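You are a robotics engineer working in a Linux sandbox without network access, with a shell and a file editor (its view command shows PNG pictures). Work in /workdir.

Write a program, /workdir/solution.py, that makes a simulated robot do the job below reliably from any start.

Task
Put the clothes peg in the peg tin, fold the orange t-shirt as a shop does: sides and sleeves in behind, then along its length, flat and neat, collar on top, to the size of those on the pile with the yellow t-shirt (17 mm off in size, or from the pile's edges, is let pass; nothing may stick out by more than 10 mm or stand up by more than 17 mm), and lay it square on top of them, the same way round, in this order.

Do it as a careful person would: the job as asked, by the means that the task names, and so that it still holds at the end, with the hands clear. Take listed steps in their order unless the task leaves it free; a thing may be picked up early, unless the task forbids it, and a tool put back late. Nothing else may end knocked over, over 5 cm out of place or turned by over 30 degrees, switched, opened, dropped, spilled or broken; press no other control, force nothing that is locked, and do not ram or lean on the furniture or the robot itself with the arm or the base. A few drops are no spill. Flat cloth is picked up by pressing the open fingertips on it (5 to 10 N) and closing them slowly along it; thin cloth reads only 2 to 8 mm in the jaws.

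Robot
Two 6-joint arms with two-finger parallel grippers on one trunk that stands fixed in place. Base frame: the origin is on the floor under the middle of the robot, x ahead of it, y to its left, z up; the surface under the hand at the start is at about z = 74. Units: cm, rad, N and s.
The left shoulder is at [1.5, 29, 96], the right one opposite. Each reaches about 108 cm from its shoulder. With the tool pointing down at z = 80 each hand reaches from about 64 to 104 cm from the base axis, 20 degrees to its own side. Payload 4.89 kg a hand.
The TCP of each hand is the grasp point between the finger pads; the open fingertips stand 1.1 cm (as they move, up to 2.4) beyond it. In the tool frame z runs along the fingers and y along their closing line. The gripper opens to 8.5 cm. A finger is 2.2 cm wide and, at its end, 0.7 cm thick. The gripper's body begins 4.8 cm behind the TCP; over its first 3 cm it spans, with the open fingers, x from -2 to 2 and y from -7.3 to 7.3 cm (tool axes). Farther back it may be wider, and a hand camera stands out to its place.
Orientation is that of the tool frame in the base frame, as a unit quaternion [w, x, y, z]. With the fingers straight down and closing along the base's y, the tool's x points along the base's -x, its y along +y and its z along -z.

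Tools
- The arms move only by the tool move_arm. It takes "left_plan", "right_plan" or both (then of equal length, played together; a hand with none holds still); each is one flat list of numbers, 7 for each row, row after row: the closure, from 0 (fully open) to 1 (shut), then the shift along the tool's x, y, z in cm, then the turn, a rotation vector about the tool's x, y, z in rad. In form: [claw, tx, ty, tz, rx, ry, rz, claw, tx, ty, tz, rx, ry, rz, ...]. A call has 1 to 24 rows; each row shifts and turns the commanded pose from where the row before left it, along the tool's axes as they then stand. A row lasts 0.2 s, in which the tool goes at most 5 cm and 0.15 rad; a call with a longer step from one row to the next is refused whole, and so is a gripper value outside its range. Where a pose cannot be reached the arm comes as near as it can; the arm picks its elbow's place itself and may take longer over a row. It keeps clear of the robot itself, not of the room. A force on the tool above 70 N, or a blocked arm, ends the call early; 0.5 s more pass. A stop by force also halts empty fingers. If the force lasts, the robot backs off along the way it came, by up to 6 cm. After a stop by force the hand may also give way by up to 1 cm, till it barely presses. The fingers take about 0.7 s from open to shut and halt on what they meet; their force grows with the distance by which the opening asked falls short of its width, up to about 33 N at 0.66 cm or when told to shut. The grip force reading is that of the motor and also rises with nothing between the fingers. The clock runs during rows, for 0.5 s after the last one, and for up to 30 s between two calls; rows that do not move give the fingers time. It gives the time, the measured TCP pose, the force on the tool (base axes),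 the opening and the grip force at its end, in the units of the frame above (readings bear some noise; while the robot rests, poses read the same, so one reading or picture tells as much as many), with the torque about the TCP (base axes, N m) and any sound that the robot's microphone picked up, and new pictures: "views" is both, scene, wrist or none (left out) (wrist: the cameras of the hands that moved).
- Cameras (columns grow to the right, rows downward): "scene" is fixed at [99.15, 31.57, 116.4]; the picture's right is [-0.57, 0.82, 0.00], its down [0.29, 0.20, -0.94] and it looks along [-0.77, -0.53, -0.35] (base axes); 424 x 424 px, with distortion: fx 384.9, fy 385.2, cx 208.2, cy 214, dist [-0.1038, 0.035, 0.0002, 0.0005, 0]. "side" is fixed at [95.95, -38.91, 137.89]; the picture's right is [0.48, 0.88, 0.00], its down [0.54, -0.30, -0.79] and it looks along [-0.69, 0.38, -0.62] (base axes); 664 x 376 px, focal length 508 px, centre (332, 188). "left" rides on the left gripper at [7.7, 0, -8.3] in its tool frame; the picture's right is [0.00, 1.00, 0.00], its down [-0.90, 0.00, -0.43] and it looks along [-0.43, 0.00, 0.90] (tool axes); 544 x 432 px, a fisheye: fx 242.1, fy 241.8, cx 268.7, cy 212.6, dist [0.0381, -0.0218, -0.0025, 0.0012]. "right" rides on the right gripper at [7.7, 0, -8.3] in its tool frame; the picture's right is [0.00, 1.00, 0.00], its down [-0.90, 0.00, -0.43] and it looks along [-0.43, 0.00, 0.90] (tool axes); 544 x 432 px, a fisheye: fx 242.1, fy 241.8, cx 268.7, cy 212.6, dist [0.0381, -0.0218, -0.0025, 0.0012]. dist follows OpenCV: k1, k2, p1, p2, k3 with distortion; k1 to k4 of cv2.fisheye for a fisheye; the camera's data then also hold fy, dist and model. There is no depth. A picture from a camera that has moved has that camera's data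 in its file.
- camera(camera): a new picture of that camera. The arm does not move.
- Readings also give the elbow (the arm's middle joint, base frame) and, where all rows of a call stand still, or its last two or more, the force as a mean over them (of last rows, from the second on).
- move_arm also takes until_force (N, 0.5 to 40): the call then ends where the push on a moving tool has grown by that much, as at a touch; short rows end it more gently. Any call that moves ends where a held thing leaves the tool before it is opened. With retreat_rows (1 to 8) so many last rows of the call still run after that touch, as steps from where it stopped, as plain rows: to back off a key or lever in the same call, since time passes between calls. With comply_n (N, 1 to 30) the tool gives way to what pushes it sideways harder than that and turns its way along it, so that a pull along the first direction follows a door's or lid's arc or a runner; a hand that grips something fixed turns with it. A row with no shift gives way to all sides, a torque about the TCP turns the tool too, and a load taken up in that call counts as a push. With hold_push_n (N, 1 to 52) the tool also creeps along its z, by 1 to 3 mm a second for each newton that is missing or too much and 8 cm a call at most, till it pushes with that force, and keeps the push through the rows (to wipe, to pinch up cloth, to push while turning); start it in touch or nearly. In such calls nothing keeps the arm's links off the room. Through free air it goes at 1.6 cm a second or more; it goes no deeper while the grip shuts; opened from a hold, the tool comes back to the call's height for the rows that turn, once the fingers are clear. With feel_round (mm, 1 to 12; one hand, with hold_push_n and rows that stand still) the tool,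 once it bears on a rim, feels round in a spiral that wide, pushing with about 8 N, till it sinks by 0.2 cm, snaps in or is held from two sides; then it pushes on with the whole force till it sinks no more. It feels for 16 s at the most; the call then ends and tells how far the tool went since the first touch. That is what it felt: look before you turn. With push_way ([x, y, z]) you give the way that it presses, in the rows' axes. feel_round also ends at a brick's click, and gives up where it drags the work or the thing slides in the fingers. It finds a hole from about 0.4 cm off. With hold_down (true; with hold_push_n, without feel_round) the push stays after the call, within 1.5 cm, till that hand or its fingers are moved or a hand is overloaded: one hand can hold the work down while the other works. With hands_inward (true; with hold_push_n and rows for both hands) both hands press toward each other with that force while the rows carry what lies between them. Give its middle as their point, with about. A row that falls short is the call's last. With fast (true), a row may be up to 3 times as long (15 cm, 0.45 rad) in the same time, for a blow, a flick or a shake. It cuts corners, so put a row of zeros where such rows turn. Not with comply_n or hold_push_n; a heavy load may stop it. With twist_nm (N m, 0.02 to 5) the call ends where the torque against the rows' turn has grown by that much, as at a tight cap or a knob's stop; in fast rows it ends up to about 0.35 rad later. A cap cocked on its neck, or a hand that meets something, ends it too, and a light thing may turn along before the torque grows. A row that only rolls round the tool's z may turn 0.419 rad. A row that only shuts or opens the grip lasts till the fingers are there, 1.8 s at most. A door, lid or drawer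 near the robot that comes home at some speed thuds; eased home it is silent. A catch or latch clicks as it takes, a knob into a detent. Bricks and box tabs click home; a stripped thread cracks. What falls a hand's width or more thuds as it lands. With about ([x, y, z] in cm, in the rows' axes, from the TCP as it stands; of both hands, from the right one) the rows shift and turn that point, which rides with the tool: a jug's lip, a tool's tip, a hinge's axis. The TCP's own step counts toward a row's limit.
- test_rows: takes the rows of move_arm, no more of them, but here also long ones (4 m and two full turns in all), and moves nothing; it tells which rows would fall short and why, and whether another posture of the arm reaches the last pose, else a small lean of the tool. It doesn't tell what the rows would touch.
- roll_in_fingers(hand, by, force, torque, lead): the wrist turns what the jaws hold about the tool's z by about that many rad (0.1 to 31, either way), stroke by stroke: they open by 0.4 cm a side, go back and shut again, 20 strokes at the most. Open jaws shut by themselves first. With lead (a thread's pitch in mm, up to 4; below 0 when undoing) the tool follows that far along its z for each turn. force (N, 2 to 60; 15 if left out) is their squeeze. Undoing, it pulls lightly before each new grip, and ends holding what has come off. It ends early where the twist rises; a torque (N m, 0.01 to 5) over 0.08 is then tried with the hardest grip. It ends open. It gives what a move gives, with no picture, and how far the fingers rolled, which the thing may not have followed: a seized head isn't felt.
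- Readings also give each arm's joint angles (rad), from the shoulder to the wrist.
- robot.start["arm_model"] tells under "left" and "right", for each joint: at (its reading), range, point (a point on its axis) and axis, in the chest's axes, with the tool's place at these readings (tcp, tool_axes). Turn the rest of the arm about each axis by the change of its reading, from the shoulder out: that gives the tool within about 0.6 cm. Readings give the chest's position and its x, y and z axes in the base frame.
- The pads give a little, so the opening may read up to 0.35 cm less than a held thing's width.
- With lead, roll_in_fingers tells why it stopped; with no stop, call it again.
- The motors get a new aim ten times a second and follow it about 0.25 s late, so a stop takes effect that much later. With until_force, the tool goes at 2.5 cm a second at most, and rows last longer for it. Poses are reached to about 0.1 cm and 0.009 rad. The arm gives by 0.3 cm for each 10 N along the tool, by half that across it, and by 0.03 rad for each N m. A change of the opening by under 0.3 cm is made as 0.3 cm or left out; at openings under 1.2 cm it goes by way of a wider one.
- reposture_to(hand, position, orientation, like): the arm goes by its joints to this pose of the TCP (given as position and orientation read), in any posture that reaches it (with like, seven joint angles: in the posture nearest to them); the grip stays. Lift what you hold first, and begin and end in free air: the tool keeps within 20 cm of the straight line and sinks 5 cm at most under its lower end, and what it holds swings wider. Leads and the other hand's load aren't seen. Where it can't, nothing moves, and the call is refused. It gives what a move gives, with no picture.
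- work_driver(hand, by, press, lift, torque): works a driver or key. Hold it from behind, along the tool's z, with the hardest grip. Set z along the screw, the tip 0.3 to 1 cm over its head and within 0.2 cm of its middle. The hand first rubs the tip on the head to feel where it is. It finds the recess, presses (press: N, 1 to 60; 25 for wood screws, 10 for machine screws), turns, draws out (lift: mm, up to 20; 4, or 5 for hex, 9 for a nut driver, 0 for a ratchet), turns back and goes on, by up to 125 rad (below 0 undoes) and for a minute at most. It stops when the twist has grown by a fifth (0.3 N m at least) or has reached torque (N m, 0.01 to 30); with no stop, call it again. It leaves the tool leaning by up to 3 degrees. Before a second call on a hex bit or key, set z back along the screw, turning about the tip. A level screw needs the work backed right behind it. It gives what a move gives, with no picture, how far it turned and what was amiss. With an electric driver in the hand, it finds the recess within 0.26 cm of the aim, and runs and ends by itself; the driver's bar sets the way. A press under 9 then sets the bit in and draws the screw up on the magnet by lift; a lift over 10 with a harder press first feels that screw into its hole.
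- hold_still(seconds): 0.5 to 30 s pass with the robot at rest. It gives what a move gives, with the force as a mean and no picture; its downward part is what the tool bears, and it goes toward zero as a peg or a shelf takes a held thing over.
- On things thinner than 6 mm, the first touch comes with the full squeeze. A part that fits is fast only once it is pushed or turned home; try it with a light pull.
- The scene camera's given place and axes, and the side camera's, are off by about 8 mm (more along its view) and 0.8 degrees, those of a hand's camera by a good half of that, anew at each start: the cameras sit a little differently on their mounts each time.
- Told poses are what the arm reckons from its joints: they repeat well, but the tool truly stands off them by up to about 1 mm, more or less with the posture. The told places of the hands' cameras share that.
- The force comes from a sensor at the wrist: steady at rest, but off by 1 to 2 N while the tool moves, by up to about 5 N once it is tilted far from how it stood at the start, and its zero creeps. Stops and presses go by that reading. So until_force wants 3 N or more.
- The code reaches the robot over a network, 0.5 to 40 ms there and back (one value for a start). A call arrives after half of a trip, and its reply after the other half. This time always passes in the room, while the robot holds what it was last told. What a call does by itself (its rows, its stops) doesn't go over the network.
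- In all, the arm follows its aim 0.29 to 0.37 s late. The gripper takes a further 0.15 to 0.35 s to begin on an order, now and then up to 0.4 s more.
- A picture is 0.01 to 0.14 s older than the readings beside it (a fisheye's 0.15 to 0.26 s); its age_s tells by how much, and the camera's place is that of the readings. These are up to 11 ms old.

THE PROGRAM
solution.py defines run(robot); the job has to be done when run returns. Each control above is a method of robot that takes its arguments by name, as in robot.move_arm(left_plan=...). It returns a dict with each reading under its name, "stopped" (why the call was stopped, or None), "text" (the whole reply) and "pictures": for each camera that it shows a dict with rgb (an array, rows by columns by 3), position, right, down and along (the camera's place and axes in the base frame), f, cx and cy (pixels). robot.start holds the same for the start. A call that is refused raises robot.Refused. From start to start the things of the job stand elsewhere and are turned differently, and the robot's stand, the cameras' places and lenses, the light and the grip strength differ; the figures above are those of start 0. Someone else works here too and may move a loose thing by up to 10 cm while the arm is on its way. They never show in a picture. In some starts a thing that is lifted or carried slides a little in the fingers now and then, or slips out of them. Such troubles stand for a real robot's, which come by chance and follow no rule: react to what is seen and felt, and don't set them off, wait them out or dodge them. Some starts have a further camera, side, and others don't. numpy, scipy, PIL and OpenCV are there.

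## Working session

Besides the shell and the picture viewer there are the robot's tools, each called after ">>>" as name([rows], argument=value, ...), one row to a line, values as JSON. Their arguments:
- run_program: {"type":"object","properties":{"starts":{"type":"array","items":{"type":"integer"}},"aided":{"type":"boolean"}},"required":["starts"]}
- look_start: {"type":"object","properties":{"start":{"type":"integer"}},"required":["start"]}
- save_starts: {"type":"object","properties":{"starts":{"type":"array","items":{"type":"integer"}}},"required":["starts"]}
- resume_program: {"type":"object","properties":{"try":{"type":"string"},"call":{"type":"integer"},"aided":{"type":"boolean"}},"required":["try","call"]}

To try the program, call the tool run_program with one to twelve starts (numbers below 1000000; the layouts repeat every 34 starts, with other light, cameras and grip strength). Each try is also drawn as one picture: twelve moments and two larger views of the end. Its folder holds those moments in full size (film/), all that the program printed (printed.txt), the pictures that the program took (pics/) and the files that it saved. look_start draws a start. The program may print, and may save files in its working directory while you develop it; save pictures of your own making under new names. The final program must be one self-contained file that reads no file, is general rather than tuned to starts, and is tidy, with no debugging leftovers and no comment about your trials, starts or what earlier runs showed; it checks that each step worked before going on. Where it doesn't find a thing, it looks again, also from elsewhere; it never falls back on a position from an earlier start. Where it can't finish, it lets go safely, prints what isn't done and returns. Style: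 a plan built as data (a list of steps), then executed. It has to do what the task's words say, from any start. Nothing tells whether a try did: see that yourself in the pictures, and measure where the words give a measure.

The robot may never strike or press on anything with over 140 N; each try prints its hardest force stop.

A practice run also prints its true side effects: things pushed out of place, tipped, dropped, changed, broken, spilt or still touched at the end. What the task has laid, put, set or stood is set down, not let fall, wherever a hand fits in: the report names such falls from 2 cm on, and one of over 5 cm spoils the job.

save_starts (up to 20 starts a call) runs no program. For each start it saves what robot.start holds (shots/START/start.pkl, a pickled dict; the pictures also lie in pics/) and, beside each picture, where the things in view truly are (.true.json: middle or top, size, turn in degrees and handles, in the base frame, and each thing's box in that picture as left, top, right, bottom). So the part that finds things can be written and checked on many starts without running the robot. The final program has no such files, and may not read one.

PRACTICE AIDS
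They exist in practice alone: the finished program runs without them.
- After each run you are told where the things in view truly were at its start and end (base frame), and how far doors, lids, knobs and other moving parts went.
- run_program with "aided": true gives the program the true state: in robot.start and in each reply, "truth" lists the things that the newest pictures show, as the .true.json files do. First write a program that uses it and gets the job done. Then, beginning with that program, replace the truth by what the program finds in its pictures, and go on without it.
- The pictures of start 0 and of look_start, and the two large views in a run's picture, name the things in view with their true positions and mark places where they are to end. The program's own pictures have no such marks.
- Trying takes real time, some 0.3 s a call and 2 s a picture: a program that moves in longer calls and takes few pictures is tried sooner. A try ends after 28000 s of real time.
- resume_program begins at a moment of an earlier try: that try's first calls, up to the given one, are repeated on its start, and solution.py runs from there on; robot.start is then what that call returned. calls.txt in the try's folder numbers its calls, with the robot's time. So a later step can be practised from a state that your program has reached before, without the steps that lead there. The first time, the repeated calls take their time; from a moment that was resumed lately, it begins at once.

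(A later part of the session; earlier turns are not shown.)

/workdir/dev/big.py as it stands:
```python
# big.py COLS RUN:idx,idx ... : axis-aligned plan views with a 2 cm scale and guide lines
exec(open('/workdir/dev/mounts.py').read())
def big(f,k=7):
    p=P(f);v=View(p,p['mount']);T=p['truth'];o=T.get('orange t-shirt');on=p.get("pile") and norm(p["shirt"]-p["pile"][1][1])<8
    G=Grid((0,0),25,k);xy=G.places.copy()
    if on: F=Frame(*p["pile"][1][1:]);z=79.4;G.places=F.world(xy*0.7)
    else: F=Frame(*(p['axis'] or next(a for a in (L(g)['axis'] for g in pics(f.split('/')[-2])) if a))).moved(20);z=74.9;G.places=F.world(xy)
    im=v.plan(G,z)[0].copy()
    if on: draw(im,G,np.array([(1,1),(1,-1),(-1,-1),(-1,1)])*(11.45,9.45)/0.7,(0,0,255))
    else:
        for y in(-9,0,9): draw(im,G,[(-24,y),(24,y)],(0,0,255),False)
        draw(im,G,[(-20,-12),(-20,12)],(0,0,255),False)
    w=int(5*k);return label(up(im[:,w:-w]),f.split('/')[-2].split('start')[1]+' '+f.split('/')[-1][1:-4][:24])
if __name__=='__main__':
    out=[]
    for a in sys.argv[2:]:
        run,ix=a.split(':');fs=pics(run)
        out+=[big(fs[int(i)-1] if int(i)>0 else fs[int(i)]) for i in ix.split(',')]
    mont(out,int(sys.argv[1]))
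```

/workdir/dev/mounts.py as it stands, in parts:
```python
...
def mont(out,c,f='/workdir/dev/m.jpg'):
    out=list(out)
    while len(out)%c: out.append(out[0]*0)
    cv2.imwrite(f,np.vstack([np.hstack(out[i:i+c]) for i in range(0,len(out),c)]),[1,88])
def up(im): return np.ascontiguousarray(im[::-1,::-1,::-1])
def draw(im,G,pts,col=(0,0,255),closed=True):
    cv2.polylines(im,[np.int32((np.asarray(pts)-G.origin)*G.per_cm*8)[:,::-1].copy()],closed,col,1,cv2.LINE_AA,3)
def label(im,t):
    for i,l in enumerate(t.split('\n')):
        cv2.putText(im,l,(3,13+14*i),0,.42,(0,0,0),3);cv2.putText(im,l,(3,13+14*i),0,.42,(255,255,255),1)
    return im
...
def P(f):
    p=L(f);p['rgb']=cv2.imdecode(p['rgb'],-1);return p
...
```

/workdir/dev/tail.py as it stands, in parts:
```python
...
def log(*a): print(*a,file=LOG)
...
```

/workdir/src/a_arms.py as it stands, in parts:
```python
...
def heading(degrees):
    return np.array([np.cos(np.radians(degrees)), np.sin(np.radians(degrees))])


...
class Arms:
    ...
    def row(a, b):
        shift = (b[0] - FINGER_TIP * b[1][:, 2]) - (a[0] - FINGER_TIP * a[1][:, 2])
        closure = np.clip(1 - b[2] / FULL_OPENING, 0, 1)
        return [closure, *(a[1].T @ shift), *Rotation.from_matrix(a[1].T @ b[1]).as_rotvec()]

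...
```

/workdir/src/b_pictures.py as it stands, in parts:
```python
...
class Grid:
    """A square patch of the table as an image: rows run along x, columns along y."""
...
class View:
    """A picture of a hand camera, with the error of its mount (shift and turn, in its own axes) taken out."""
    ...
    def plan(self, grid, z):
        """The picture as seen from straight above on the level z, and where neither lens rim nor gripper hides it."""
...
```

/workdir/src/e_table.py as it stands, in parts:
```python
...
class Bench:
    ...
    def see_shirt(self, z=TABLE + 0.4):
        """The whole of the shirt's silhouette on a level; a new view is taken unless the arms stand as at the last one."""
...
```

>>> run_program(starts=[565,563,561,569,559,573,544,546,549,550,556,568], aided=true)

```text
start 565: the program ran to its end; ended at 454 s after 249 calls; force stops 0; side effects: child tee is still touched; picture: runs/053_start565/film.png
truly, at the start (base frame, cm): clothes peg middle [45.2, -6.9, 74.8], turned 49.0 degrees; peg tin top [37.3, 9.0, 74.4], turned -85.0 degrees; orange t-shirt middle [45.4, -35.4, 77.2], its own corners (two of the hem, then the upper outer ends) [[38.3, -38.9, 74.1], [44.7, -35.3, 74.1], [53.8, -42.5, 74.1], [37.4, -30.5, 74.1]], the middle of its top edge [54.0, -34.2, 74.5], 21% lying open; folded yellow t-shirt middle [68.1, -7.4, 77.1], turned -98.0 degrees; peg tin middle [37.3, 9.0, 76.0], turned -85.0 degrees; mug middle [60.0, 33.0, 80.7], turned -70.0 degrees; folded blue t-shirt middle [69.1, -7.8, 75.0], turned -100.0 degrees; kettle lid middle [84.0, 37.5, 97.5], turned to -0.0 degrees (shut 0.0, open 82.0); kettle switch middle [74.3, 32.3, 79.8], turned to 0.0 degrees (shut 0.0, open 14.0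)
truly, at the end (base frame, cm): clothes peg middle [37.5, 8.9, 75.2], turned -40.0 degrees; peg tin top [37.3, 9.0, 74.4], turned -85.0 degrees; orange t-shirt middle [45.0, -37.6, 76.8], its own corners (two of the hem, then the upper outer ends) [[45.7, -38.0, 74.2], [49.2, -36.6, 74.2], [39.7, -33.5, 75.0], [44.0, -36.4, 75.2]], the middle of its top edge [42.5, -41.7, 81.2], 18% lying open; miniature television middle [63.5, -66.0, 76.7], turned -86.0 degrees; peg tin middle [37.3, 9.0, 76.0], turned -85.0 degrees; mug middle [60.0, 33.0, 80.7], turned -70.0 degrees; miniature window shade middle [71.3, -64.0, 75.4], turned -88.0 degrees; kettle switch middle [74.3, 32.3, 79.8], turned to 0.0 degrees (shut 0.0, open 14.0); miniature canvas middle [63.5, -75.5, 75.3], turned -90.0 degrees; folded yellow t-shirt middle [68.1, -7.4, 77.1], turned -98.0 degrees; miniature fireplace middle [79.2, -64.0, 81.5], turned -84.0 degrees; folded blue t-shirt middle [69.1, -7.8, 75.0], turned -100.0 degrees; kettle lid middle [84.0, 37.5, 97.5], turned to -0.0 degrees (shut 0.0, open 82.0); mug middle [60.0, 49.0, 80.7], turned -120.0 degrees
truly, parts that move: kettle lid turns from 0 (shut) to 82 (open) degrees: -0 at the start, -0 to -0 on the way, -0 at the end; kettle switch turns from 0 (shut) to 14 (open) degrees: 0 at the start, 0 to 0 on the way, 0 at the end
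Done.
x -11.5..12.0 y -9.3..9.5 size 23.5x18.8
relief [80.9, 81.3, 81.3]
respread 0 a move ended early: stopped in row 1 (left hand): the arm was blocked (arm near the other arm); the commanded pose is now the measured one

start 563: the program ran to its end; ended at 467 s after 242 calls; force stops 0; side effects: none; picture: runs/053_start563/film.png
truly, at the start (base frame, cm): clothes peg middle [51.2, -9.4, 74.8], turned 22.0 degrees; peg tin top [54.3, 15.3, 74.4], turned -86.0 degrees; orange t-shirt middle [71.0, -25.6, 77.2], its own corners (two of the hem, then the upper outer ends) [[63.1, -25.6, 74.1], [70.4, -25.2, 74.1], [75.5, -35.7, 74.1], [66.0, -17.6, 74.1]], the middle of its top edge [79.3, -28.3, 74.5], 21% lying open; peg tin middle [54.3, 15.3, 76.0], turned -86.0 degrees; miniature television middle [78.5, -61.0, 76.7], turned -86.0 degrees; miniature window shade middle [86.3, -59.0, 75.4], turned -88.0 degrees; folded yellow t-shirt middle [81.4, -2.8, 77.1], turned -101.0 degrees; mug middle [75.0, 38.0, 80.7], turned -70.0 degrees; miniature fireplace middle [94.2, -59.0, 81.5], turned -84.0 degrees; miniature canvas middle [78.5, -70.5, 75.3], turned -90.0 degrees; folded blue t-shirt middle [82.3, -3.0, 75.0], turned -104.0 degrees
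truly, at the end (base frame, cm): clothes peg middle [54.4, 15.1, 75.2], turned -40.0 degrees; peg tin top [54.3, 15.3, 74.4], turned -86.0 degrees; orange t-shirt middle [66.7, -38.6, 74.4], its own corners (two of the hem, then the upper outer ends) [[80.8, -14.9, 75.1], [93.6, -44.0, 74.7], [65.3, -64.6, 74.5], [48.4, -30.3, 75.6]], the middle of its top edge [48.5, -46.3, 74.2], 94% lying open; peg tin middle [54.3, 15.3, 76.0], turned -86.0 degrees; mug middle [75.0, 38.0, 80.7], turned -70.0 degrees; folded yellow t-shirt middle [81.8, -2.0, 77.1], turned -96.0 degrees; folded blue t-shirt middle [82.5, -2.8, 75.0], turned -102.0 degrees
truly, parts that move: kettle switch turns from 0 (shut) to 14 (open) degrees: 0 at the start, 0 to 0 on the way, 0 at the end
Could not fold the shirt along its length: the result is not as it should be.
Not done: fold the shirt along its length; bring the pile within reach; lay the shirt on the pile; have the shirt lie flat and square.
respread ok 0

start 561: the program ran to its end; ended at 744 s after 389 calls; force stops 0; side effects: none; picture: runs/053_start561/film.png
truly, at the start (base frame, cm): clothes peg middle [47.0, -8.2, 74.8], turned 47.0 degrees; peg tin top [49.4, 13.5, 74.4], turned -88.0 degrees; orange t-shirt middle [51.3, -21.6, 77.2], its own corners (two of the hem, then the upper outer ends) [[43.5, -22.9, 74.1], [50.6, -21.3, 74.1], [57.3, -30.9, 74.1], [45.0, -14.6, 74.1]], the middle of its top edge [59.9, -23.0, 74.5], 20% lying open; peg tin middle [49.4, 13.5, 76.0], turned -88.0 degrees; mug middle [70.0, 38.0, 80.7], turned -70.0 degrees; folded yellow t-shirt middle [74.2, 2.0, 77.1], turned -89.0 degrees; folded blue t-shirt middle [75.2, 2.4, 75.0], turned -92.0 degrees
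truly, at the end (base frame, cm): clothes peg middle [49.5, 13.4, 75.2], turned -43.0 degrees; peg tin top [49.4, 13.5, 74.4], turned -88.0 degrees; orange t-shirt middle [66.8, -34.5, 75.4], its own corners (two of the hem, then the upper outer ends) [[53.1, -22.5, 74.2], [68.5, -15.3, 75.5], [56.0, -38.0, 74.3], [66.8, -52.8, 74.5]], the middle of its top edge [75.8, -47.4, 77.1], 44% lying open; peg tin middle [49.4, 13.5, 76.0], turned -88.0 degrees; miniature canvas middle [73.5, -70.5, 75.3], turned -90.0 degrees; mug middle [70.0, 38.0, 80.7], turned -70.0 degrees; folded yellow t-shirt middle [74.2, 2.0, 77.1], turned -89.0 degrees; miniature television middle [73.5, -61.0, 76.7], turned -86.0 degrees; folded blue t-shirt middle [75.2, 2.4, 75.0], turned -92.0 degrees
truly, parts that move: kettle switch turns from 0 (shut) to 14 (open) degrees: 0 at the start, 0 to 0 on the way, 0 at the end; kettle lid turns from 0 (shut) to 82 (open) degrees: -0 at the start, -0 to -0 on the way, -0 at the end
Could not have the shirt lie flat and square: the result is not as it should be.
Not done: have the shirt lie flat and square.
x -12.2..11.4 y -11.2..9.0 size 23.6x20.3
relief [81.3, 81.6, 81.7]
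respread 0 the shirt does not get flat

start 569: the program ran to its end; ended at 357 s after 189 calls; force stops 0; side effects: none; picture: runs/053_start569/film.png
truly, at the start (base frame, cm): clothes peg middle [67.9, 29.9, 74.8], turned -46.0 degrees; peg tin top [63.8, 49.3, 74.4], turned -92.0 degrees; orange t-shirt middle [70.2, 14.8, 77.2], its own corners (two of the hem, then the upper outer ends) [[62.6, 12.4, 74.1], [69.4, 15.0, 74.1], [77.4, 6.4, 74.1], [62.9, 20.9, 74.1]], the middle of its top edge [78.8, 14.7, 74.5], 20% lying open; peg tin middle [63.8, 49.3, 76.0], turned -92.0 degrees; mug middle [85.0, 73.0, 80.7], turned -70.0 degrees; folded yellow t-shirt middle [91.8, 34.7, 77.1], turned -113.0 degrees; folded blue t-shirt middle [92.7, 35.2, 75.0], turned -115.0 degrees
truly, at the end (base frame, cm): clothes peg middle [64.0, 49.0, 75.2], turned -48.0 degrees; peg tin top [63.8, 49.3, 74.4], turned -92.0 degrees; orange t-shirt middle [87.6, 36.7, 79.5], its own corners (two of the hem, then the upper outer ends) [[97.2, 37.0, 78.6], [93.8, 30.2, 78.9], [89.9, 39.8, 79.6], [93.2, 33.4, 79.9]], the middle of its top edge [99.1, 32.2, 78.3], 28% lying open; folded yellow t-shirt middle [89.2, 34.5, 77.1], turned -109.0 degrees; folded blue t-shirt middle [89.6, 34.3, 75.0], turned -111.0 degrees; kettle switch middle [99.3, 72.3, 79.8], turned to 0.0 degrees (shut 0.0, open 14.0); peg tin middle [63.8, 49.3, 76.0], turned -92.0 degrees; mug middle [85.0, 73.0, 80.7], turned -70.0 degrees; kettle middle [109.0, 74.7, 87.4], turned -90.0 degrees; kettle lid middle [109.1, 77.5, 97.5], turned to -0.0 degrees (shut 0.0, open 82.0); miniature television middle [88.5, -26.0, 76.7], turned -86.0 degrees; kettle base middle [109.0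, 77.8, 77.1], turned -90.0 degrees
truly, parts that move: kettle switch turns from 0 (shut) to 14 (open) degrees: 0 at the start, 0 to 0 on the way, 0 at the end; kettle lid turns from 0 (shut) to 82 (open) degrees: -0 at the start, -0 to -0 on the way, -0 at the end
Done.
x -12.3..10.7 y -8.9..10.7 size 23.0x19.6
relief [80.9, 81.3, 81.4]

start 559: the program ran to its end; ended at 399 s after 209 calls; force stops 0; side effects: none; picture: runs/053_start559/film.png
truly, at the start (base frame, cm): clothes peg middle [73.4, 30.8, 74.8], turned -98.0 degrees; peg tin top [60.6, 38.6, 74.4], turned -80.0 degrees; orange t-shirt middle [73.3, 5.9, 77.2], its own corners (two of the hem, then the upper outer ends) [[65.3, 6.1, 74.1], [72.6, 6.4, 74.1], [77.4, -4.3, 74.1], [68.4, 14.0, 74.1]], the middle of its top edge [81.4, 3.0, 74.5], 21% lying open; peg tin middle [60.6, 38.6, 76.0], turned -80.0 degrees; miniature television middle [88.5, -36.0, 76.7], turned -86.0 degrees; miniature window shade middle [96.3, -34.0, 75.4], turned -88.0 degrees; miniature canvas middle [88.5, -45.5, 75.3], turned -90.0 degrees
truly, at the end (base frame, cm): clothes peg middle [60.8, 38.4, 75.2], turned -36.0 degrees; peg tin top [60.6, 38.6, 74.4], turned -80.0 degrees; orange t-shirt middle [86.9, 24.0, 79.5], its own corners (two of the hem, then the upper outer ends) [[97.0, 27.0, 78.7], [97.7, 23.7, 79.0], [87.1, 29.6, 79.1], [88.8, 19.0, 79.6]], the middle of its top edge [98.8, 24.0, 78.8], 25% lying open; folded yellow t-shirt middle [88.8, 23.8, 77.1], turned -84.0 degrees; folded blue t-shirt middle [89.5, 24.5, 75.0], turned -86.0 degrees; kettle switch middle [99.3, 62.3, 79.8], turned to 0.0 degrees (shut 0.0, open 14.0); peg tin middle [60.6, 38.6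, 76.0], turned -80.0 degrees; mug middle [85.0, 63.0, 80.7], turned -70.0 degrees; kettle lid middle [109.0, 67.5, 97.5], turned to -0.0 degrees (shut 0.0, open 82.0); kettle middle [109.0, 64.7, 87.4], turned -90.0 degrees; miniature television middle [88.5, -36.0, 76.7], turned -86.0 degrees
truly, parts that move: kettle switch turns from 0 (shut) to 14 (open) degrees: 0 at the start, 0 to 0 on the way, 0 at the end; kettle lid turns from 0 (shut) to 82 (open) degrees: -0 at the start, -0 to -0 on the way, -0 at the end
Could not bring the pile within reach: the result is not as it should be.
Done.
x -12.3..10.4 y -9.0..9.3 size 22.7x18.3
relief [80.3, 80.6, 80.7]

start 573: the program ran to its end; ended at 656 s after 331 calls; force stops 0; side effects: none; picture: runs/053_start573/film.png
truly, at the start (base frame, cm): clothes peg middle [52.2, -3.3, 74.8], turned 176.0 degrees; peg tin top [52.1, 8.4, 74.4], turned -115.0 degrees; orange t-shirt middle [61.7, -31.7, 77.2], its own corners (two of the hem, then the upper outer ends) [[53.8, -30.9, 74.1], [61.0, -31.2, 74.1], [65.0, -42.2, 74.1], [57.4, -23.3, 74.1]], the middle of its top edge [69.6, -35.2, 74.5], 21% lying open; peg tin middle [52.1, 8.4, 76.0], turned -115.0 degrees; mug middle [75.0, 33.0, 80.7], turned -70.0 degrees; miniature television middle [78.5, -66.0, 76.7], turned -86.0 degrees
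truly, at the end (base frame, cm): clothes peg middle [52.5, 8.5, 75.2], turned -159.0 degrees; peg tin top [52.1, 8.4, 74.4], turned -115.0 degrees; orange t-shirt middle [69.6, -37.4, 75.1], its own corners (two of the hem, then the upper outer ends) [[78.9, -54.4, 74.3], [60.7, -52.5, 74.2], [64.5, -20.4, 74.1], [57.9, -41.6, 74.1]], the middle of its top edge [68.9, -20.6, 76.4], 42% lying open; peg tin middle [52.1, 8.4, 76.0], turned -115.0 degrees; mug middle [75.0, 33.0, 80.7], turned -70.0 degrees; miniature canvas middle [78.5, -75.5, 75.3], turned -90.0 degrees; miniature television middle [78.5, -66.0, 76.7], turned -86.0 degrees
truly, parts that move: kettle switch turns from 0 (shut) to 14 (open) degrees: 0 at the start, 0 to 0 on the way, 0 at the end
Could not fold the left side in: the result is not as it should be.
Could not fold the left side in: the result is not as it should be.
Not done: fold the left side in; fold the left sleeve in; fold the right sleeve in; fold the shirt along its length; bring the pile within reach; lay the shirt on the pile; have the shirt lie flat and square.
respread 0 the shirt does not get flat

start 544: the program ran to its end; ended at 740 s after 386 calls; force stops 0; side effects: none; picture: runs/053_start544/film.png
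truly, at the start (base frame, cm): clothes peg middle [47.6, -8.5, 74.8], turned 168.0 degrees; peg tin top [45.9, 9.2, 74.4], turned -91.0 degrees; orange t-shirt middle [53.7, -20.2, 77.2], its own corners (two of the hem, then the upper outer ends) [[46.0, -22.1, 74.1], [53.0, -20.0, 74.1], [60.3, -29.0, 74.1], [47.0, -13.6, 74.1]], the middle of its top edge [62.4, -21.0, 74.5], 20% lying open; peg tin middle [45.9, 9.2, 76.0], turned -91.0 degrees; folded yellow t-shirt middle [76.4, 3.6, 77.1], turned -66.0 degrees; folded blue t-shirt middle [77.2, 4.3, 75.0], turned -69.0 degrees; mug middle [70.0, 38.0, 80.7], turned -70.0 degrees; miniature television middle [73.5, -61.0, 76.7], turned -86.0 degrees
truly, at the end (base frame, cm): clothes peg middle [46.1, 9.2, 75.2], turned 136.0 degrees; peg tin top [45.9, 9.2, 74.4], turned -91.0 degrees; orange t-shirt middle [67.2, -32.2, 74.6], its own corners (two of the hem, then the upper outer ends) [[51.7, -15.4, 74.2], [76.7, -8.7, 74.4], [91.7, -38.6, 75.2], [50.8, -40.7, 74.1]], the middle of its top edge [69.7, -51.6, 74.4], 87% lying open; peg tin middle [45.9, 9.2, 76.0], turned -91.0 degrees; miniature canvas middle [73.5, -70.5, 75.3], turned -90.0 degrees; mug middle [70.0, 38.0, 80.7], turned -70.0 degrees; miniature television middle [73.5, -61.0, 76.7], turned -86.0 degrees; folded yellow t-shirt middle [76.4, 3.6, 77.1], turned -66.0 degrees; folded blue t-shirt middle [77.2, 4.3, 75.0], turned -69.0 degrees; miniature cabinet middle [81.5, -73.0, 76.8], turned -86.0 degrees; miniature window shade middle [81.3, -59.0, 75.4], turned -88.0 degrees
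truly, parts that move: kettle switch turns from 0 (shut) to 14 (open) degrees: 0 at the start, 0 to 0 on the way, 0 at the end; kettle lid turns from 0 (shut) to 82 (open) degrees: -0 at the start, -0 to -0 on the way, -0 at the end
Could not have the shirt lie flat and square: the result is not as it should be.
Not done: have the shirt lie flat and square.
x -13.2..10.6 y -8.2..11.4 size 23.8x19.6
relief [80.8, 81.2, 81.4]
respread 0 the shirt does not get flat

start 546: the program ran to its end; ended at 674 s after 356 calls; force stops 0; side effects: none; picture: runs/053_start546/film.png
truly, at the start (base frame, cm): clothes peg middle [48.3, -10.4, 74.8], turned -20.0 degrees; peg tin top [45.7, 15.7, 74.4], turned -96.0 degrees; orange t-shirt middle [60.5, -20.6, 77.2], its own corners (two of the hem, then the upper outer ends) [[52.7, -19.2, 74.1], [59.9, -20.1, 74.1], [63.0, -31.4, 74.1], [57.0, -11.9, 74.1]], the middle of its top edge [68.1, -24.8, 74.5], 20% lying open; peg tin middle [45.7, 15.7, 76.0], turned -96.0 degrees; folded yellow t-shirt middle [76.9, 0.5, 77.1], turned -115.0 degrees; mug middle [70.0, 38.0, 80.7], turned -70.0 degrees; folded blue t-shirt middle [77.8, 1.0, 75.0], turned -117.0 degrees; kettle switch middle [84.3, 37.3, 79.8], turned to 0.0 degrees (shut 0.0, open 14.0); miniature television middle [73.5, -61.0, 76.7], turned -86.0 degrees
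truly, at the end (base frame, cm): clothes peg middle [45.8, 15.6, 75.2], turned -50.0 degrees; peg tin top [45.7, 15.7, 74.4], turned -96.0 degrees; orange t-shirt middle [64.4, -33.1, 74.4], its own corners (two of the hem, then the upper outer ends) [[78.5, -12.5, 74.2], [52.8, -12.3, 75.1], [41.5, -42.5, 74.1], [88.3, -43.9, 74.4]], the middle of its top edge [63.8, -52.6, 74.2], 91% lying open; peg tin middle [45.7, 15.7, 76.0], turned -96.0 degrees; miniature canvas middle [73.5, -70.5, 75.3], turned -90.0 degrees; mug middle [70.0, 38.0, 80.7], turned -70.0 degrees; miniature television middle [73.5, -61.0, 76.7], turned -86.0 degrees; folded yellow t-shirt middle [77.2, 0.8, 77.1], turned -113.0 degrees; miniature cabinet middle [81.5, -73.0, 76.8], turned -86.0 degrees; folded blue t-shirt middle [77.8, 1.0, 75.0], turned -117.0 degrees
truly, parts that move: kettle switch turns from 0 (shut) to 14 (open) degrees: 0 at the start, 0 to 0 on the way, 0 at the end; kettle lid turns from 0 (shut) to 82 (open) degrees: -0 at the start, -0 to -0 on the way, -0 at the end
Done.
x -11.3..11.4 y -9.4..9.6 size 22.6x18.9
relief [80.7, 80.9, 81.1]
respread 1 the shirt does not get flat

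start 549: the program ran to its end; ended at 631 s after 326 calls; force stops 0; side effects: none; picture: runs/053_start549/film.png
truly, at the start (base frame, cm): clothes peg middle [40.6, 0.7, 74.8], turned 12.0 degrees; peg tin top [43.0, 19.9, 74.4], turned -14.0 degrees; orange t-shirt middle [59.1, -20.9, 77.2], its own corners (two of the hem, then the upper outer ends) [[51.2, -21.1, 74.1], [58.5, -20.5, 74.1], [63.9, -30.8, 74.1], [53.8, -13.1, 74.1]], the middle of its top edge [67.5, -23.3, 74.5], 20% lying open; mug middle [65.0, 43.0, 80.7], turned -70.0 degrees; folded yellow t-shirt middle [66.1, 7.7, 77.1], turned -100.0 degrees; peg tin middle [43.0, 19.9, 76.0], turned -14.0 degrees; folded blue t-shirt middle [67.1, 7.4, 75.0], turned -102.0 degrees; kettle switch middle [79.3, 42.3, 79.8], turned to 0.0 degrees (shut 0.0, open 14.0); miniature fireplace middle [84.2, -54.0, 81.5], turned -84.0 degrees; miniature television middle [68.5, -56.0, 76.7], turned -86.0 degrees; miniature window shade middle [76.3, -54.0, 75.4], turned -88.0 degrees; kettle lid middle [89.0, 47.5, 97.5], turned to -0.0 degrees (shut 0.0, open 82.0); kettle middle [89.0, 44.7, 87.4], turned -90.0 degrees; mug middle [65.0, 59.0, 80.7], turned -120.0 degrees; miniature canvas middle [68.5, -65.5, 75.3], turned -90.0 degrees; miniature window wall middle [92.4, -61.5, 82.1], turned -90.0 degrees
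truly, at the end (base frame, cm): clothes peg middle [43.0, 19.9, 75.2], turned -59.0 degrees; peg tin top [43.0, 19.9, 74.4], turned -14.0 degrees; orange t-shirt middle [61.0, -23.6, 75.8], its own corners (two of the hem, then the upper outer ends) [[54.1, -40.8, 74.9], [70.6, -37.0, 75.5], [50.7, -23.4, 74.6], [61.1, -9.2, 74.8]], the middle of its top edge [64.0, -7.3, 76.0], 35% lying open; peg tin middle [43.0, 19.9, 76.0], turned -14.0 degrees; folded yellow t-shirt middle [66.1, 7.7, 77.1], turned -100.0 degrees; folded blue t-shirt middle [67.1, 7.4, 75.0], turned -102.0 degrees; miniature canvas middle [68.5, -65.5, 75.3], turned -90.0 degrees; miniature television middle [68.5, -56.0, 76.7], turned -86.0 degrees; miniature cabinet middle [76.5, -68.0, 76.8], turned -86.0 degrees; mug middle [65.0, 43.0, 80.7], turned -70.0 degrees; miniature window shade middle [76.3, -54.0, 75.4], turned -88.0 degrees
truly, parts that move: kettle switch turns from 0 (shut) to 14 (open) degrees: 0 at the start, 0 to 0 on the way, 0 at the end; kettle lid turns from 0 (shut) to 82 (open) degrees: -0 at the start, -0 to -0 on the way, -0 at the end
Could not fold the left side in: the result is not as it should be.
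Could not fold the left side in: the result is not as it should be.
Not done: fold the left side in; fold the left sleeve in; fold the right sleeve in; fold the shirt along its length; bring the pile within reach; lay the shirt on the pile; have the shirt lie flat and square.
respread 1 the shirt does not get flat

start 550: the program ran to its end; ended at 717 s after 372 calls; force stops 0; side effects: none; picture: runs/053_start550/film.png
truly, at the start (base frame, cm): clothes peg middle [49.7, 0.4, 74.8], turned 166.0 degrees; peg tin top [47.8, 24.8, 74.4], turned -86.0 degrees; orange t-shirt middle [61.4, -14.7, 77.2], its own corners (two of the hem, then the upper outer ends) [[53.5, -13.8, 74.1], [60.8, -14.3, 74.1], [64.5, -25.3, 74.1], [57.3, -6.2, 74.1]], the middle of its top edge [69.2, -18.4, 74.5], 21% lying open; peg tin middle [47.8, 24.8, 76.0], turned -86.0 degrees; folded yellow t-shirt middle [78.2, 10.5, 77.1], turned -106.0 degrees; folded blue t-shirt middle [79.2, 10.5, 75.0], turned -108.0 degrees; mug middle [70.0, 48.0, 80.7], turned -70.0 degrees; miniature television middle [73.5, -51.0, 76.7], turned -86.0 degrees
truly, at the end (base frame, cm): clothes peg middle [47.8, 24.9, 75.2], turned 140.0 degrees; peg tin top [47.8, 24.8, 74.4], turned -86.0 degrees; orange t-shirt middle [65.4, -20.8, 75.3], its own corners (two of the hem, then the upper outer ends) [[70.6, -3.9, 74.9], [51.8, -18.6, 74.2], [73.5, -34.6, 76.7], [54.0, -9.5, 74.1]], the middle of its top edge [62.1, -33.8, 74.2], 36% lying open; peg tin middle [47.8, 24.8, 76.0], turned -86.0 degrees; miniature canvas middle [73.5, -60.5, 75.3], turned -90.0 degrees; miniature television middle [73.5, -51.0, 76.7], turned -86.0 degrees; folded yellow t-shirt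 middle [77.9, 10.7, 77.1], turned -108.0 degrees; mug middle [70.0, 48.0, 80.7], turned -70.0 degrees; folded blue t-shirt middle [78.9, 10.7, 75.0], turned -110.0 degrees; miniature cabinet middle [81.5, -63.0, 76.8], turned -86.0 degrees
truly, parts that move: kettle switch turns from 0 (shut) to 14 (open) degrees: 0 at the start, 0 to 0 on the way, 0 at the end; kettle lid turns from 0 (shut) to 82 (open) degrees: -0 at the start, -0 to -0 on the way, -0 at the end
Done.
x -11.3..11.1 y -10.2..10.6 size 22.4x20.8
relief [80.7, 81.0, 81.3]
respread 1 the shirt does not get flat

start 556: the program ran to its end; ended at 648 s after 339 calls; force stops 0; side effects: none; picture: runs/053_start556/film.png
truly, at the start (base frame, cm): clothes peg middle [45.0, 5.1, 74.8], turned -11.0 degrees; peg tin top [38.1, 21.9, 74.4], turned -80.0 degrees; orange t-shirt middle [50.7, -11.6, 77.2], its own corners (two of the hem, then the upper outer ends) [[42.8, -10.5, 74.1], [50.1, -11.1, 74.1], [53.6, -22.3, 74.1], [46.8, -3.0, 74.1]], the middle of its top edge [58.4, -15.5, 74.5], 21% lying open; miniature fireplace middle [79.2, -49.0, 81.5], turned -84.0 degrees; miniature window shade middle [71.3, -49.0, 75.4], turned -88.0 degrees; miniature television middle [63.5, -51.0, 76.7], turned -86.0 degrees; mug middle [60.0, 48.0, 80.7], turned -70.0 degrees; kettle lid middle [84.0, 52.5, 97.5], turned to -0.0 degrees (shut 0.0, open 82.0); folded yellow t-shirt middle [66.9, 11.3, 77.1], turned -65.0 degrees; kettle switch middle [74.3, 47.3, 79.8], turned to 0.0 degrees (shut 0.0, open 14.0); folded blue t-shirt middle [67.6, 11.9, 75.0], turned -67.0 degrees; miniature window wall middle [87.4, -56.5, 82.1], turned -90.0 degrees; peg tin middle [38.1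, 21.9, 76.0], turned -80.0 degrees; miniature plain wall middle [92.6, -56.5, 82.1], turned -90.0 degrees; kettle middle [84.0, 49.7, 87.4], turned -90.0 degrees; miniature canvas middle [63.5, -60.5, 75.3], turned -90.0 degrees
truly, at the end (base frame, cm): clothes peg middle [38.2, 21.8, 75.2], turned -35.0 degrees; peg tin top [38.1, 21.9, 74.4], turned -80.0 degrees; orange t-shirt middle [55.5, -22.4, 75.3], its own corners (two of the hem, then the upper outer ends) [[62.7, -41.6, 74.2], [42.5, -29.5, 74.9], [66.1, -8.8, 74.3], [51.0, -17.1, 75.3]], the middle of its top edge [55.8, -7.1, 74.2], 37% lying open; peg tin middle [38.1, 21.9, 76.0], turned -80.0 degrees; miniature canvas middle [63.5, -60.5, 75.3], turned -90.0 degrees; folded yellow t-shirt middle [66.9, 11.3, 77.1], turned -65.0 degrees; miniature television middle [63.5, -51.0, 76.7], turned -86.0 degrees; folded blue t-shirt middle [67.6, 11.9, 75.0], turned -67.0 degrees; miniature cabinet middle [71.5, -63.0, 76.8], turned -86.0 degrees; miniature window shade middle [71.3, -49.0, 75.4], turned -88.0 degrees; mug middle [60.0, 48.0, 80.7], turned -70.0 degrees; miniature bookshelf middle [78.8, -64.0, 75.4], turned -90.0 degrees; miniature fireplace middle [79.2, -49.0, 81.5], turned -84.0 degrees
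truly, parts that move: kettle lid turns from 0 (shut) to 82 (open) degrees: -0 at the start, -0 to -0 on the way, -0 at the end; kettle switch turns from 0 (shut) to 14 (open) degrees: 0 at the start, 0 to 0 on the way, 0 at the end
Could not fold the left side in: the result is not as it should be.
Could not fold the left side in: the fingers did not get the cloth.
Could not fold the left side in: the result is not as it should be.
Not done: fold the left side in; fold the left sleeve in; fold the right sleeve in; fold the shirt along its length; bring the pile within reach; lay the shirt on the pile; have the shirt lie flat and square.
respread 1 the shirt does not get flat

start 568: the program ran to its end; ended at 732 s after 376 calls; force stops 0; side effects: none; picture: runs/053_start568/film.png
truly, at the start (base frame, cm): clothes peg middle [42.2, -1.6, 74.8], turned 93.0 degrees; peg tin top [36.0, 19.7, 74.4], turned -99.0 degrees; orange t-shirt middle [51.4, -19.4, 77.2], its own corners (two of the hem, then the upper outer ends) [[43.5, -18.5, 74.1], [50.8, -18.9, 74.1], [54.6, -30.0, 74.1], [47.2, -10.9, 74.1]], the middle of its top edge [59.2, -23.0, 74.5], 21% lying open; miniature television middle [63.5, -56.0, 76.7], turned -86.0 degrees; miniature fireplace middle [79.2, -54.0, 81.5], turned -84.0 degrees; folded yellow t-shirt middle [65.4, 8.7, 77.1], turned -101.0 degrees; miniature window shade middle [71.3, -54.0, 75.4], turned -88.0 degrees; folded blue t-shirt middle [66.4, 8.5, 75.0], turned -103.0 degrees; peg tin middle [36.0, 19.7, 76.0], turned -99.0 degrees; mug middle [60.0, 43.0, 80.7], turned -70.0 degrees; miniature canvas middle [63.5, -65.5, 75.3], turned -90.0 degrees; kettle switch middle [74.3, 42.3, 79.8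], turned to 0.0 degrees (shut 0.0, open 14.0); miniature window wall middle [87.4, -61.5, 82.1], turned -90.0 degrees; kettle lid middle [84.0, 47.5, 97.5], turned to -0.0 degrees (shut 0.0, open 82.0); miniature cabinet middle [71.5, -68.0, 76.8], turned -86.0 degrees
truly, at the end (base frame, cm): clothes peg middle [36.4, 19.4, 75.2], turned 127.0 degrees; peg tin top [36.0, 19.7, 74.4], turned -99.0 degrees; orange t-shirt middle [59.0, -20.5, 75.8], its own corners (two of the hem, then the upper outer ends) [[60.5, -4.8, 75.3], [62.3, -10.5, 74.2], [67.5, -37.8, 75.1], [57.9, -3.8, 74.8]], the middle of its top edge [56.9, -29.0, 74.2], 25% lying open; peg tin middle [36.0, 19.7, 76.0], turned -99.0 degrees; miniature canvas middle [63.5, -65.5, 75.3], turned -90.0 degrees; folded yellow t-shirt middle [65.4, 8.7, 77.1], turned -101.0 degrees; miniature television middle [63.5, -56.0, 76.7], turned -86.0 degrees; folded blue t-shirt middle [66.4, 8.5, 75.0], turned -103.0 degrees; miniature cabinet middle [71.5, -68.0, 76.8], turned -86.0 degrees; mug middle [60.0, 43.0, 80.7], turned -70.0 degrees; miniature window shade middle [71.3, -54.0, 75.4], turned -88.0 degrees; miniature fireplace middle [79.2, -54.0, 81.5], turned -84.0 degrees; miniature bookshelf middle [78.8, -69.0, 75.4], turned -90.0 degrees
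truly, parts that move: kettle switch turns from 0 (shut) to 14 (open) degrees: 0 at the start, 0 to 0 on the way, 0 at the end; kettle lid turns from 0 (shut) to 82 (open) degrees: -0 at the start, -0 to -0 on the way, -0 at the end
Done.
x -11.3..10.9 y -9.7..9.9 size 22.2x19.6
relief [80.6, 81.1, 81.1]
respread 1 the shirt does not get flat
```

```bash
cd /workdir; for r in runs/053_*; do echo $r $(grep -A1 "fold_over" $r/log.txt | grep -o "fold_over.*" | head -2 | tail -1) $(grep HANG $r/log.txt) $(grep -o "half_widths -> \[\[.*" $r/log.txt | head -2 | cut -c15-); done; python3 dev/big.py 8 053_start573:17,18,19,20 053_start549:17,18,19,20 053_start556:17,18,19,20 053_start565:17,18,19,20 053_start563:17,18,19,21,23,24 053_start544:18,19
```

```text
runs/053_start544 fold_over [79.18, -12.02] [-0.28, 0.96] 7.10 -0.30 1.10 HANG [8.3, 10.4] [[7.5], [7.5]] [[7.2], [7.1]]
runs/053_start546 fold_over [74.93, -15.42] [-0.43, 0.9] 7.31 -0.30 1.10 HANG [10.0, 8.7] [[7.2], [6.9]] [[7.4], [7.3]]
runs/053_start549 fold_over [76.7, -8.21] [0.95, 0.31] 7.18 -0.30 1.10 [[6.4], [6.3]] [[3.5], [2.8]]
runs/053_start550 fold_over [75.31, -4.48] [-0.43, 0.9] 7.34 -0.30 1.10 HANG [9.9, 10.2] [[7.6], [7.5]] [[8.0], [7.9]]
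runs/053_start556 fold_over [74.97, -0.74] [0.91, 0.41] 7.26 -0.30 1.10 [[7.8], [7.8]] [[3.0], [2.6]]
runs/053_start559 fold_over [82.42, 0.33] [-0.55, 0.84] 7.10 -0.30 1.10 HANG [8.7, 8.4] [[8.2], [8.2]] [[6.6], [6.6]]
runs/053_start561 fold_over [75.52, -13.3] [-0.38, 0.92] 7.10 -0.30 1.10 HANG [9.7, 9.8] [[7.8], [7.8]] [[7.0], [6.9]]
runs/053_start563 fold_over [79.62, -18.85] [-0.47, 0.88] 7.20 -0.30 1.10 [[7.5], [7.4]] [[7.4], [7.3]]
runs/053_start565 fold_over [74.81, -23.75] [-0.13, 0.99] 7.10 -0.30 1.10 HANG [8.6, 9.1] [[6.8], [6.7]] [[7.3], [7.2]]
runs/053_start568 fold_over [78.3, -5.7] [-0.29, 0.96] 7.32 -0.30 1.10 HANG [8.9, 10.3] [[7.7], [7.6]] [[8.3], [8.3]]
runs/053_start569 fold_over [91.85, 12.06] [0.01, 1.0] 7.32 -0.30 1.10 HANG [9.6, 10.3] [[8.1], [7.9]] [[7.8], [7.8]]
runs/053_start573 fold_over [77.77, -20.55] [0.89, 0.45] 7.10 -0.30 1.10 [[7.2], [7.1]] [[3.5], [2.9]]
```

View /workdir/dev/m.jpg

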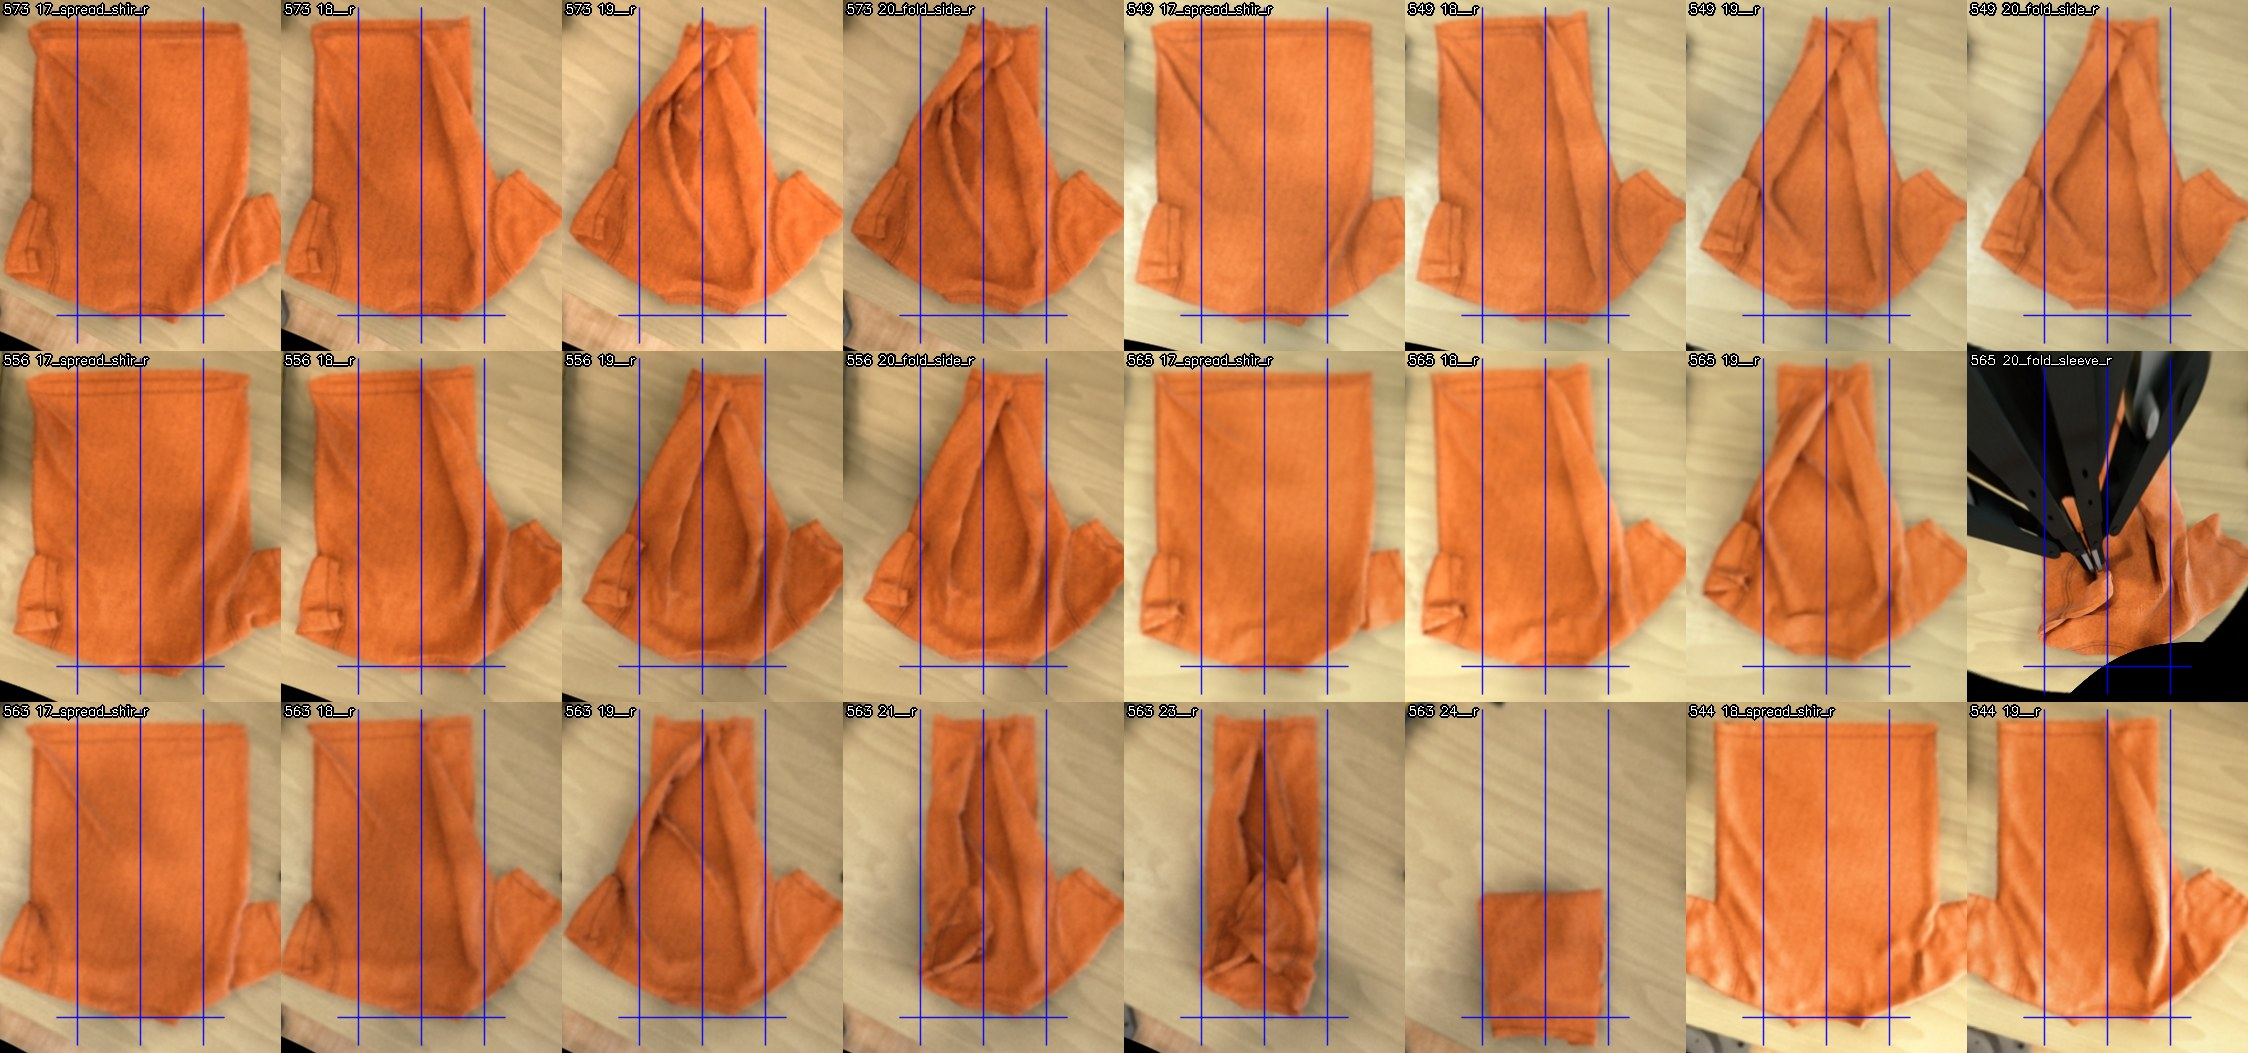

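```bash
cd /workdir; grep -A14 "== 7" runs/053_start563/log.txt | cut -c1-200; cat > /tmp/a.py <<'E'
exec(open('/workdir/dev/mounts.py').read());import re
out=[]
for s in sys.argv[1:]:
    run=f'053_start{s}';log=open(f'/workdir/runs/{run}/log.txt').read().split('REDO')[1]
    seen=re.findall(r'pic (p\d+_\S*_r)\n\s+see_shirt.*\n.*\n.*s (\w+) (.*)',log);row=[]
    for n,act,rest in seen[:7]:
        p=P(f'/workdir/runs/{run}/{n}.pkl');T=p['truth']['orange t-shirt'];G=Grid(T['centre'][:2],27,5);im=View(p,p['mount']).plan(G,74.8)[0].copy()
        m=re.match(r'B\(\[(.*?), (.*?)\],out(.*?)\)',rest)
        if m: a=np.array([float(m[1]),float(m[2])]);draw(im,G,[a,a+4.2*heading(float(m[3]))],(0,0,255),False)
        for c,col in zip(T['own_corners'],((0,255,0),(0,255,0),(255,255,255),(255,255,255))): draw(im,G,np.array(c[:2])+[(.5,0),(0,.5),(-.5,0),(0,-.5)],col)
        row.append(label(up(im),f'{s} {n[:3]} {act}'))
    out+=row+[row[0]*0]*(7-len(row))
mont(out,7)
E
python3 /tmp/a.py 561 573 544 546 549 550 556 568
```

```text
== 7 fold the shirt along its length
[124] 242.7s fold_length
   see_shirt -> S([69.7, -39.4],661)
   straightened -> F([50.0, -49.0],26.3)
   half_widths -> [[7.7, 7.1]]
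  [124] 242.7s pinch {l:B([84.2, -26.4],out26) r:B([89.2, -35.5],out26)} 3.20 0.30
     easiest_axes -> {l:yaw-56,lean36 r:yaw116,lean0}
       l:z74.5 w0.26 r:z74.4 w0.26 T[[87.0,-29.8,76.5],[87.6,-31.5,77.4],[59.7,-38.9,76.2],[58.6,-44.4,74.5]] n[51.4,-49.3,74.3] top78.1 o0.45
  [131] 258.9s let_go {l:[-2.24, -1.11] r:[-2.24, -1.11]}
       l:z82.8 w2.62 r:z82.7 w2.62 T[[50.7,-48.4,74.4],[50.9,-53.9,74.1],[58.1,-39.5,76.2],[57.8,-44.7,74.4]] n[51.0,-49.9,74.2] top78.3 o0.25
 pic p24__r
 see_shirt -> S([58.3, -44.7],363)
 straightened -> F([50.4, -45.5],9.4)
 has_pile_size -> False
[136] 267.7s set_downTraceback (most recent call last):
  File "/tmp/a.py", line 12, in <module>
    out+=row+[row[0]*0]*(7-len(row))
              ~~~^^^
IndexError: list index out of range
```

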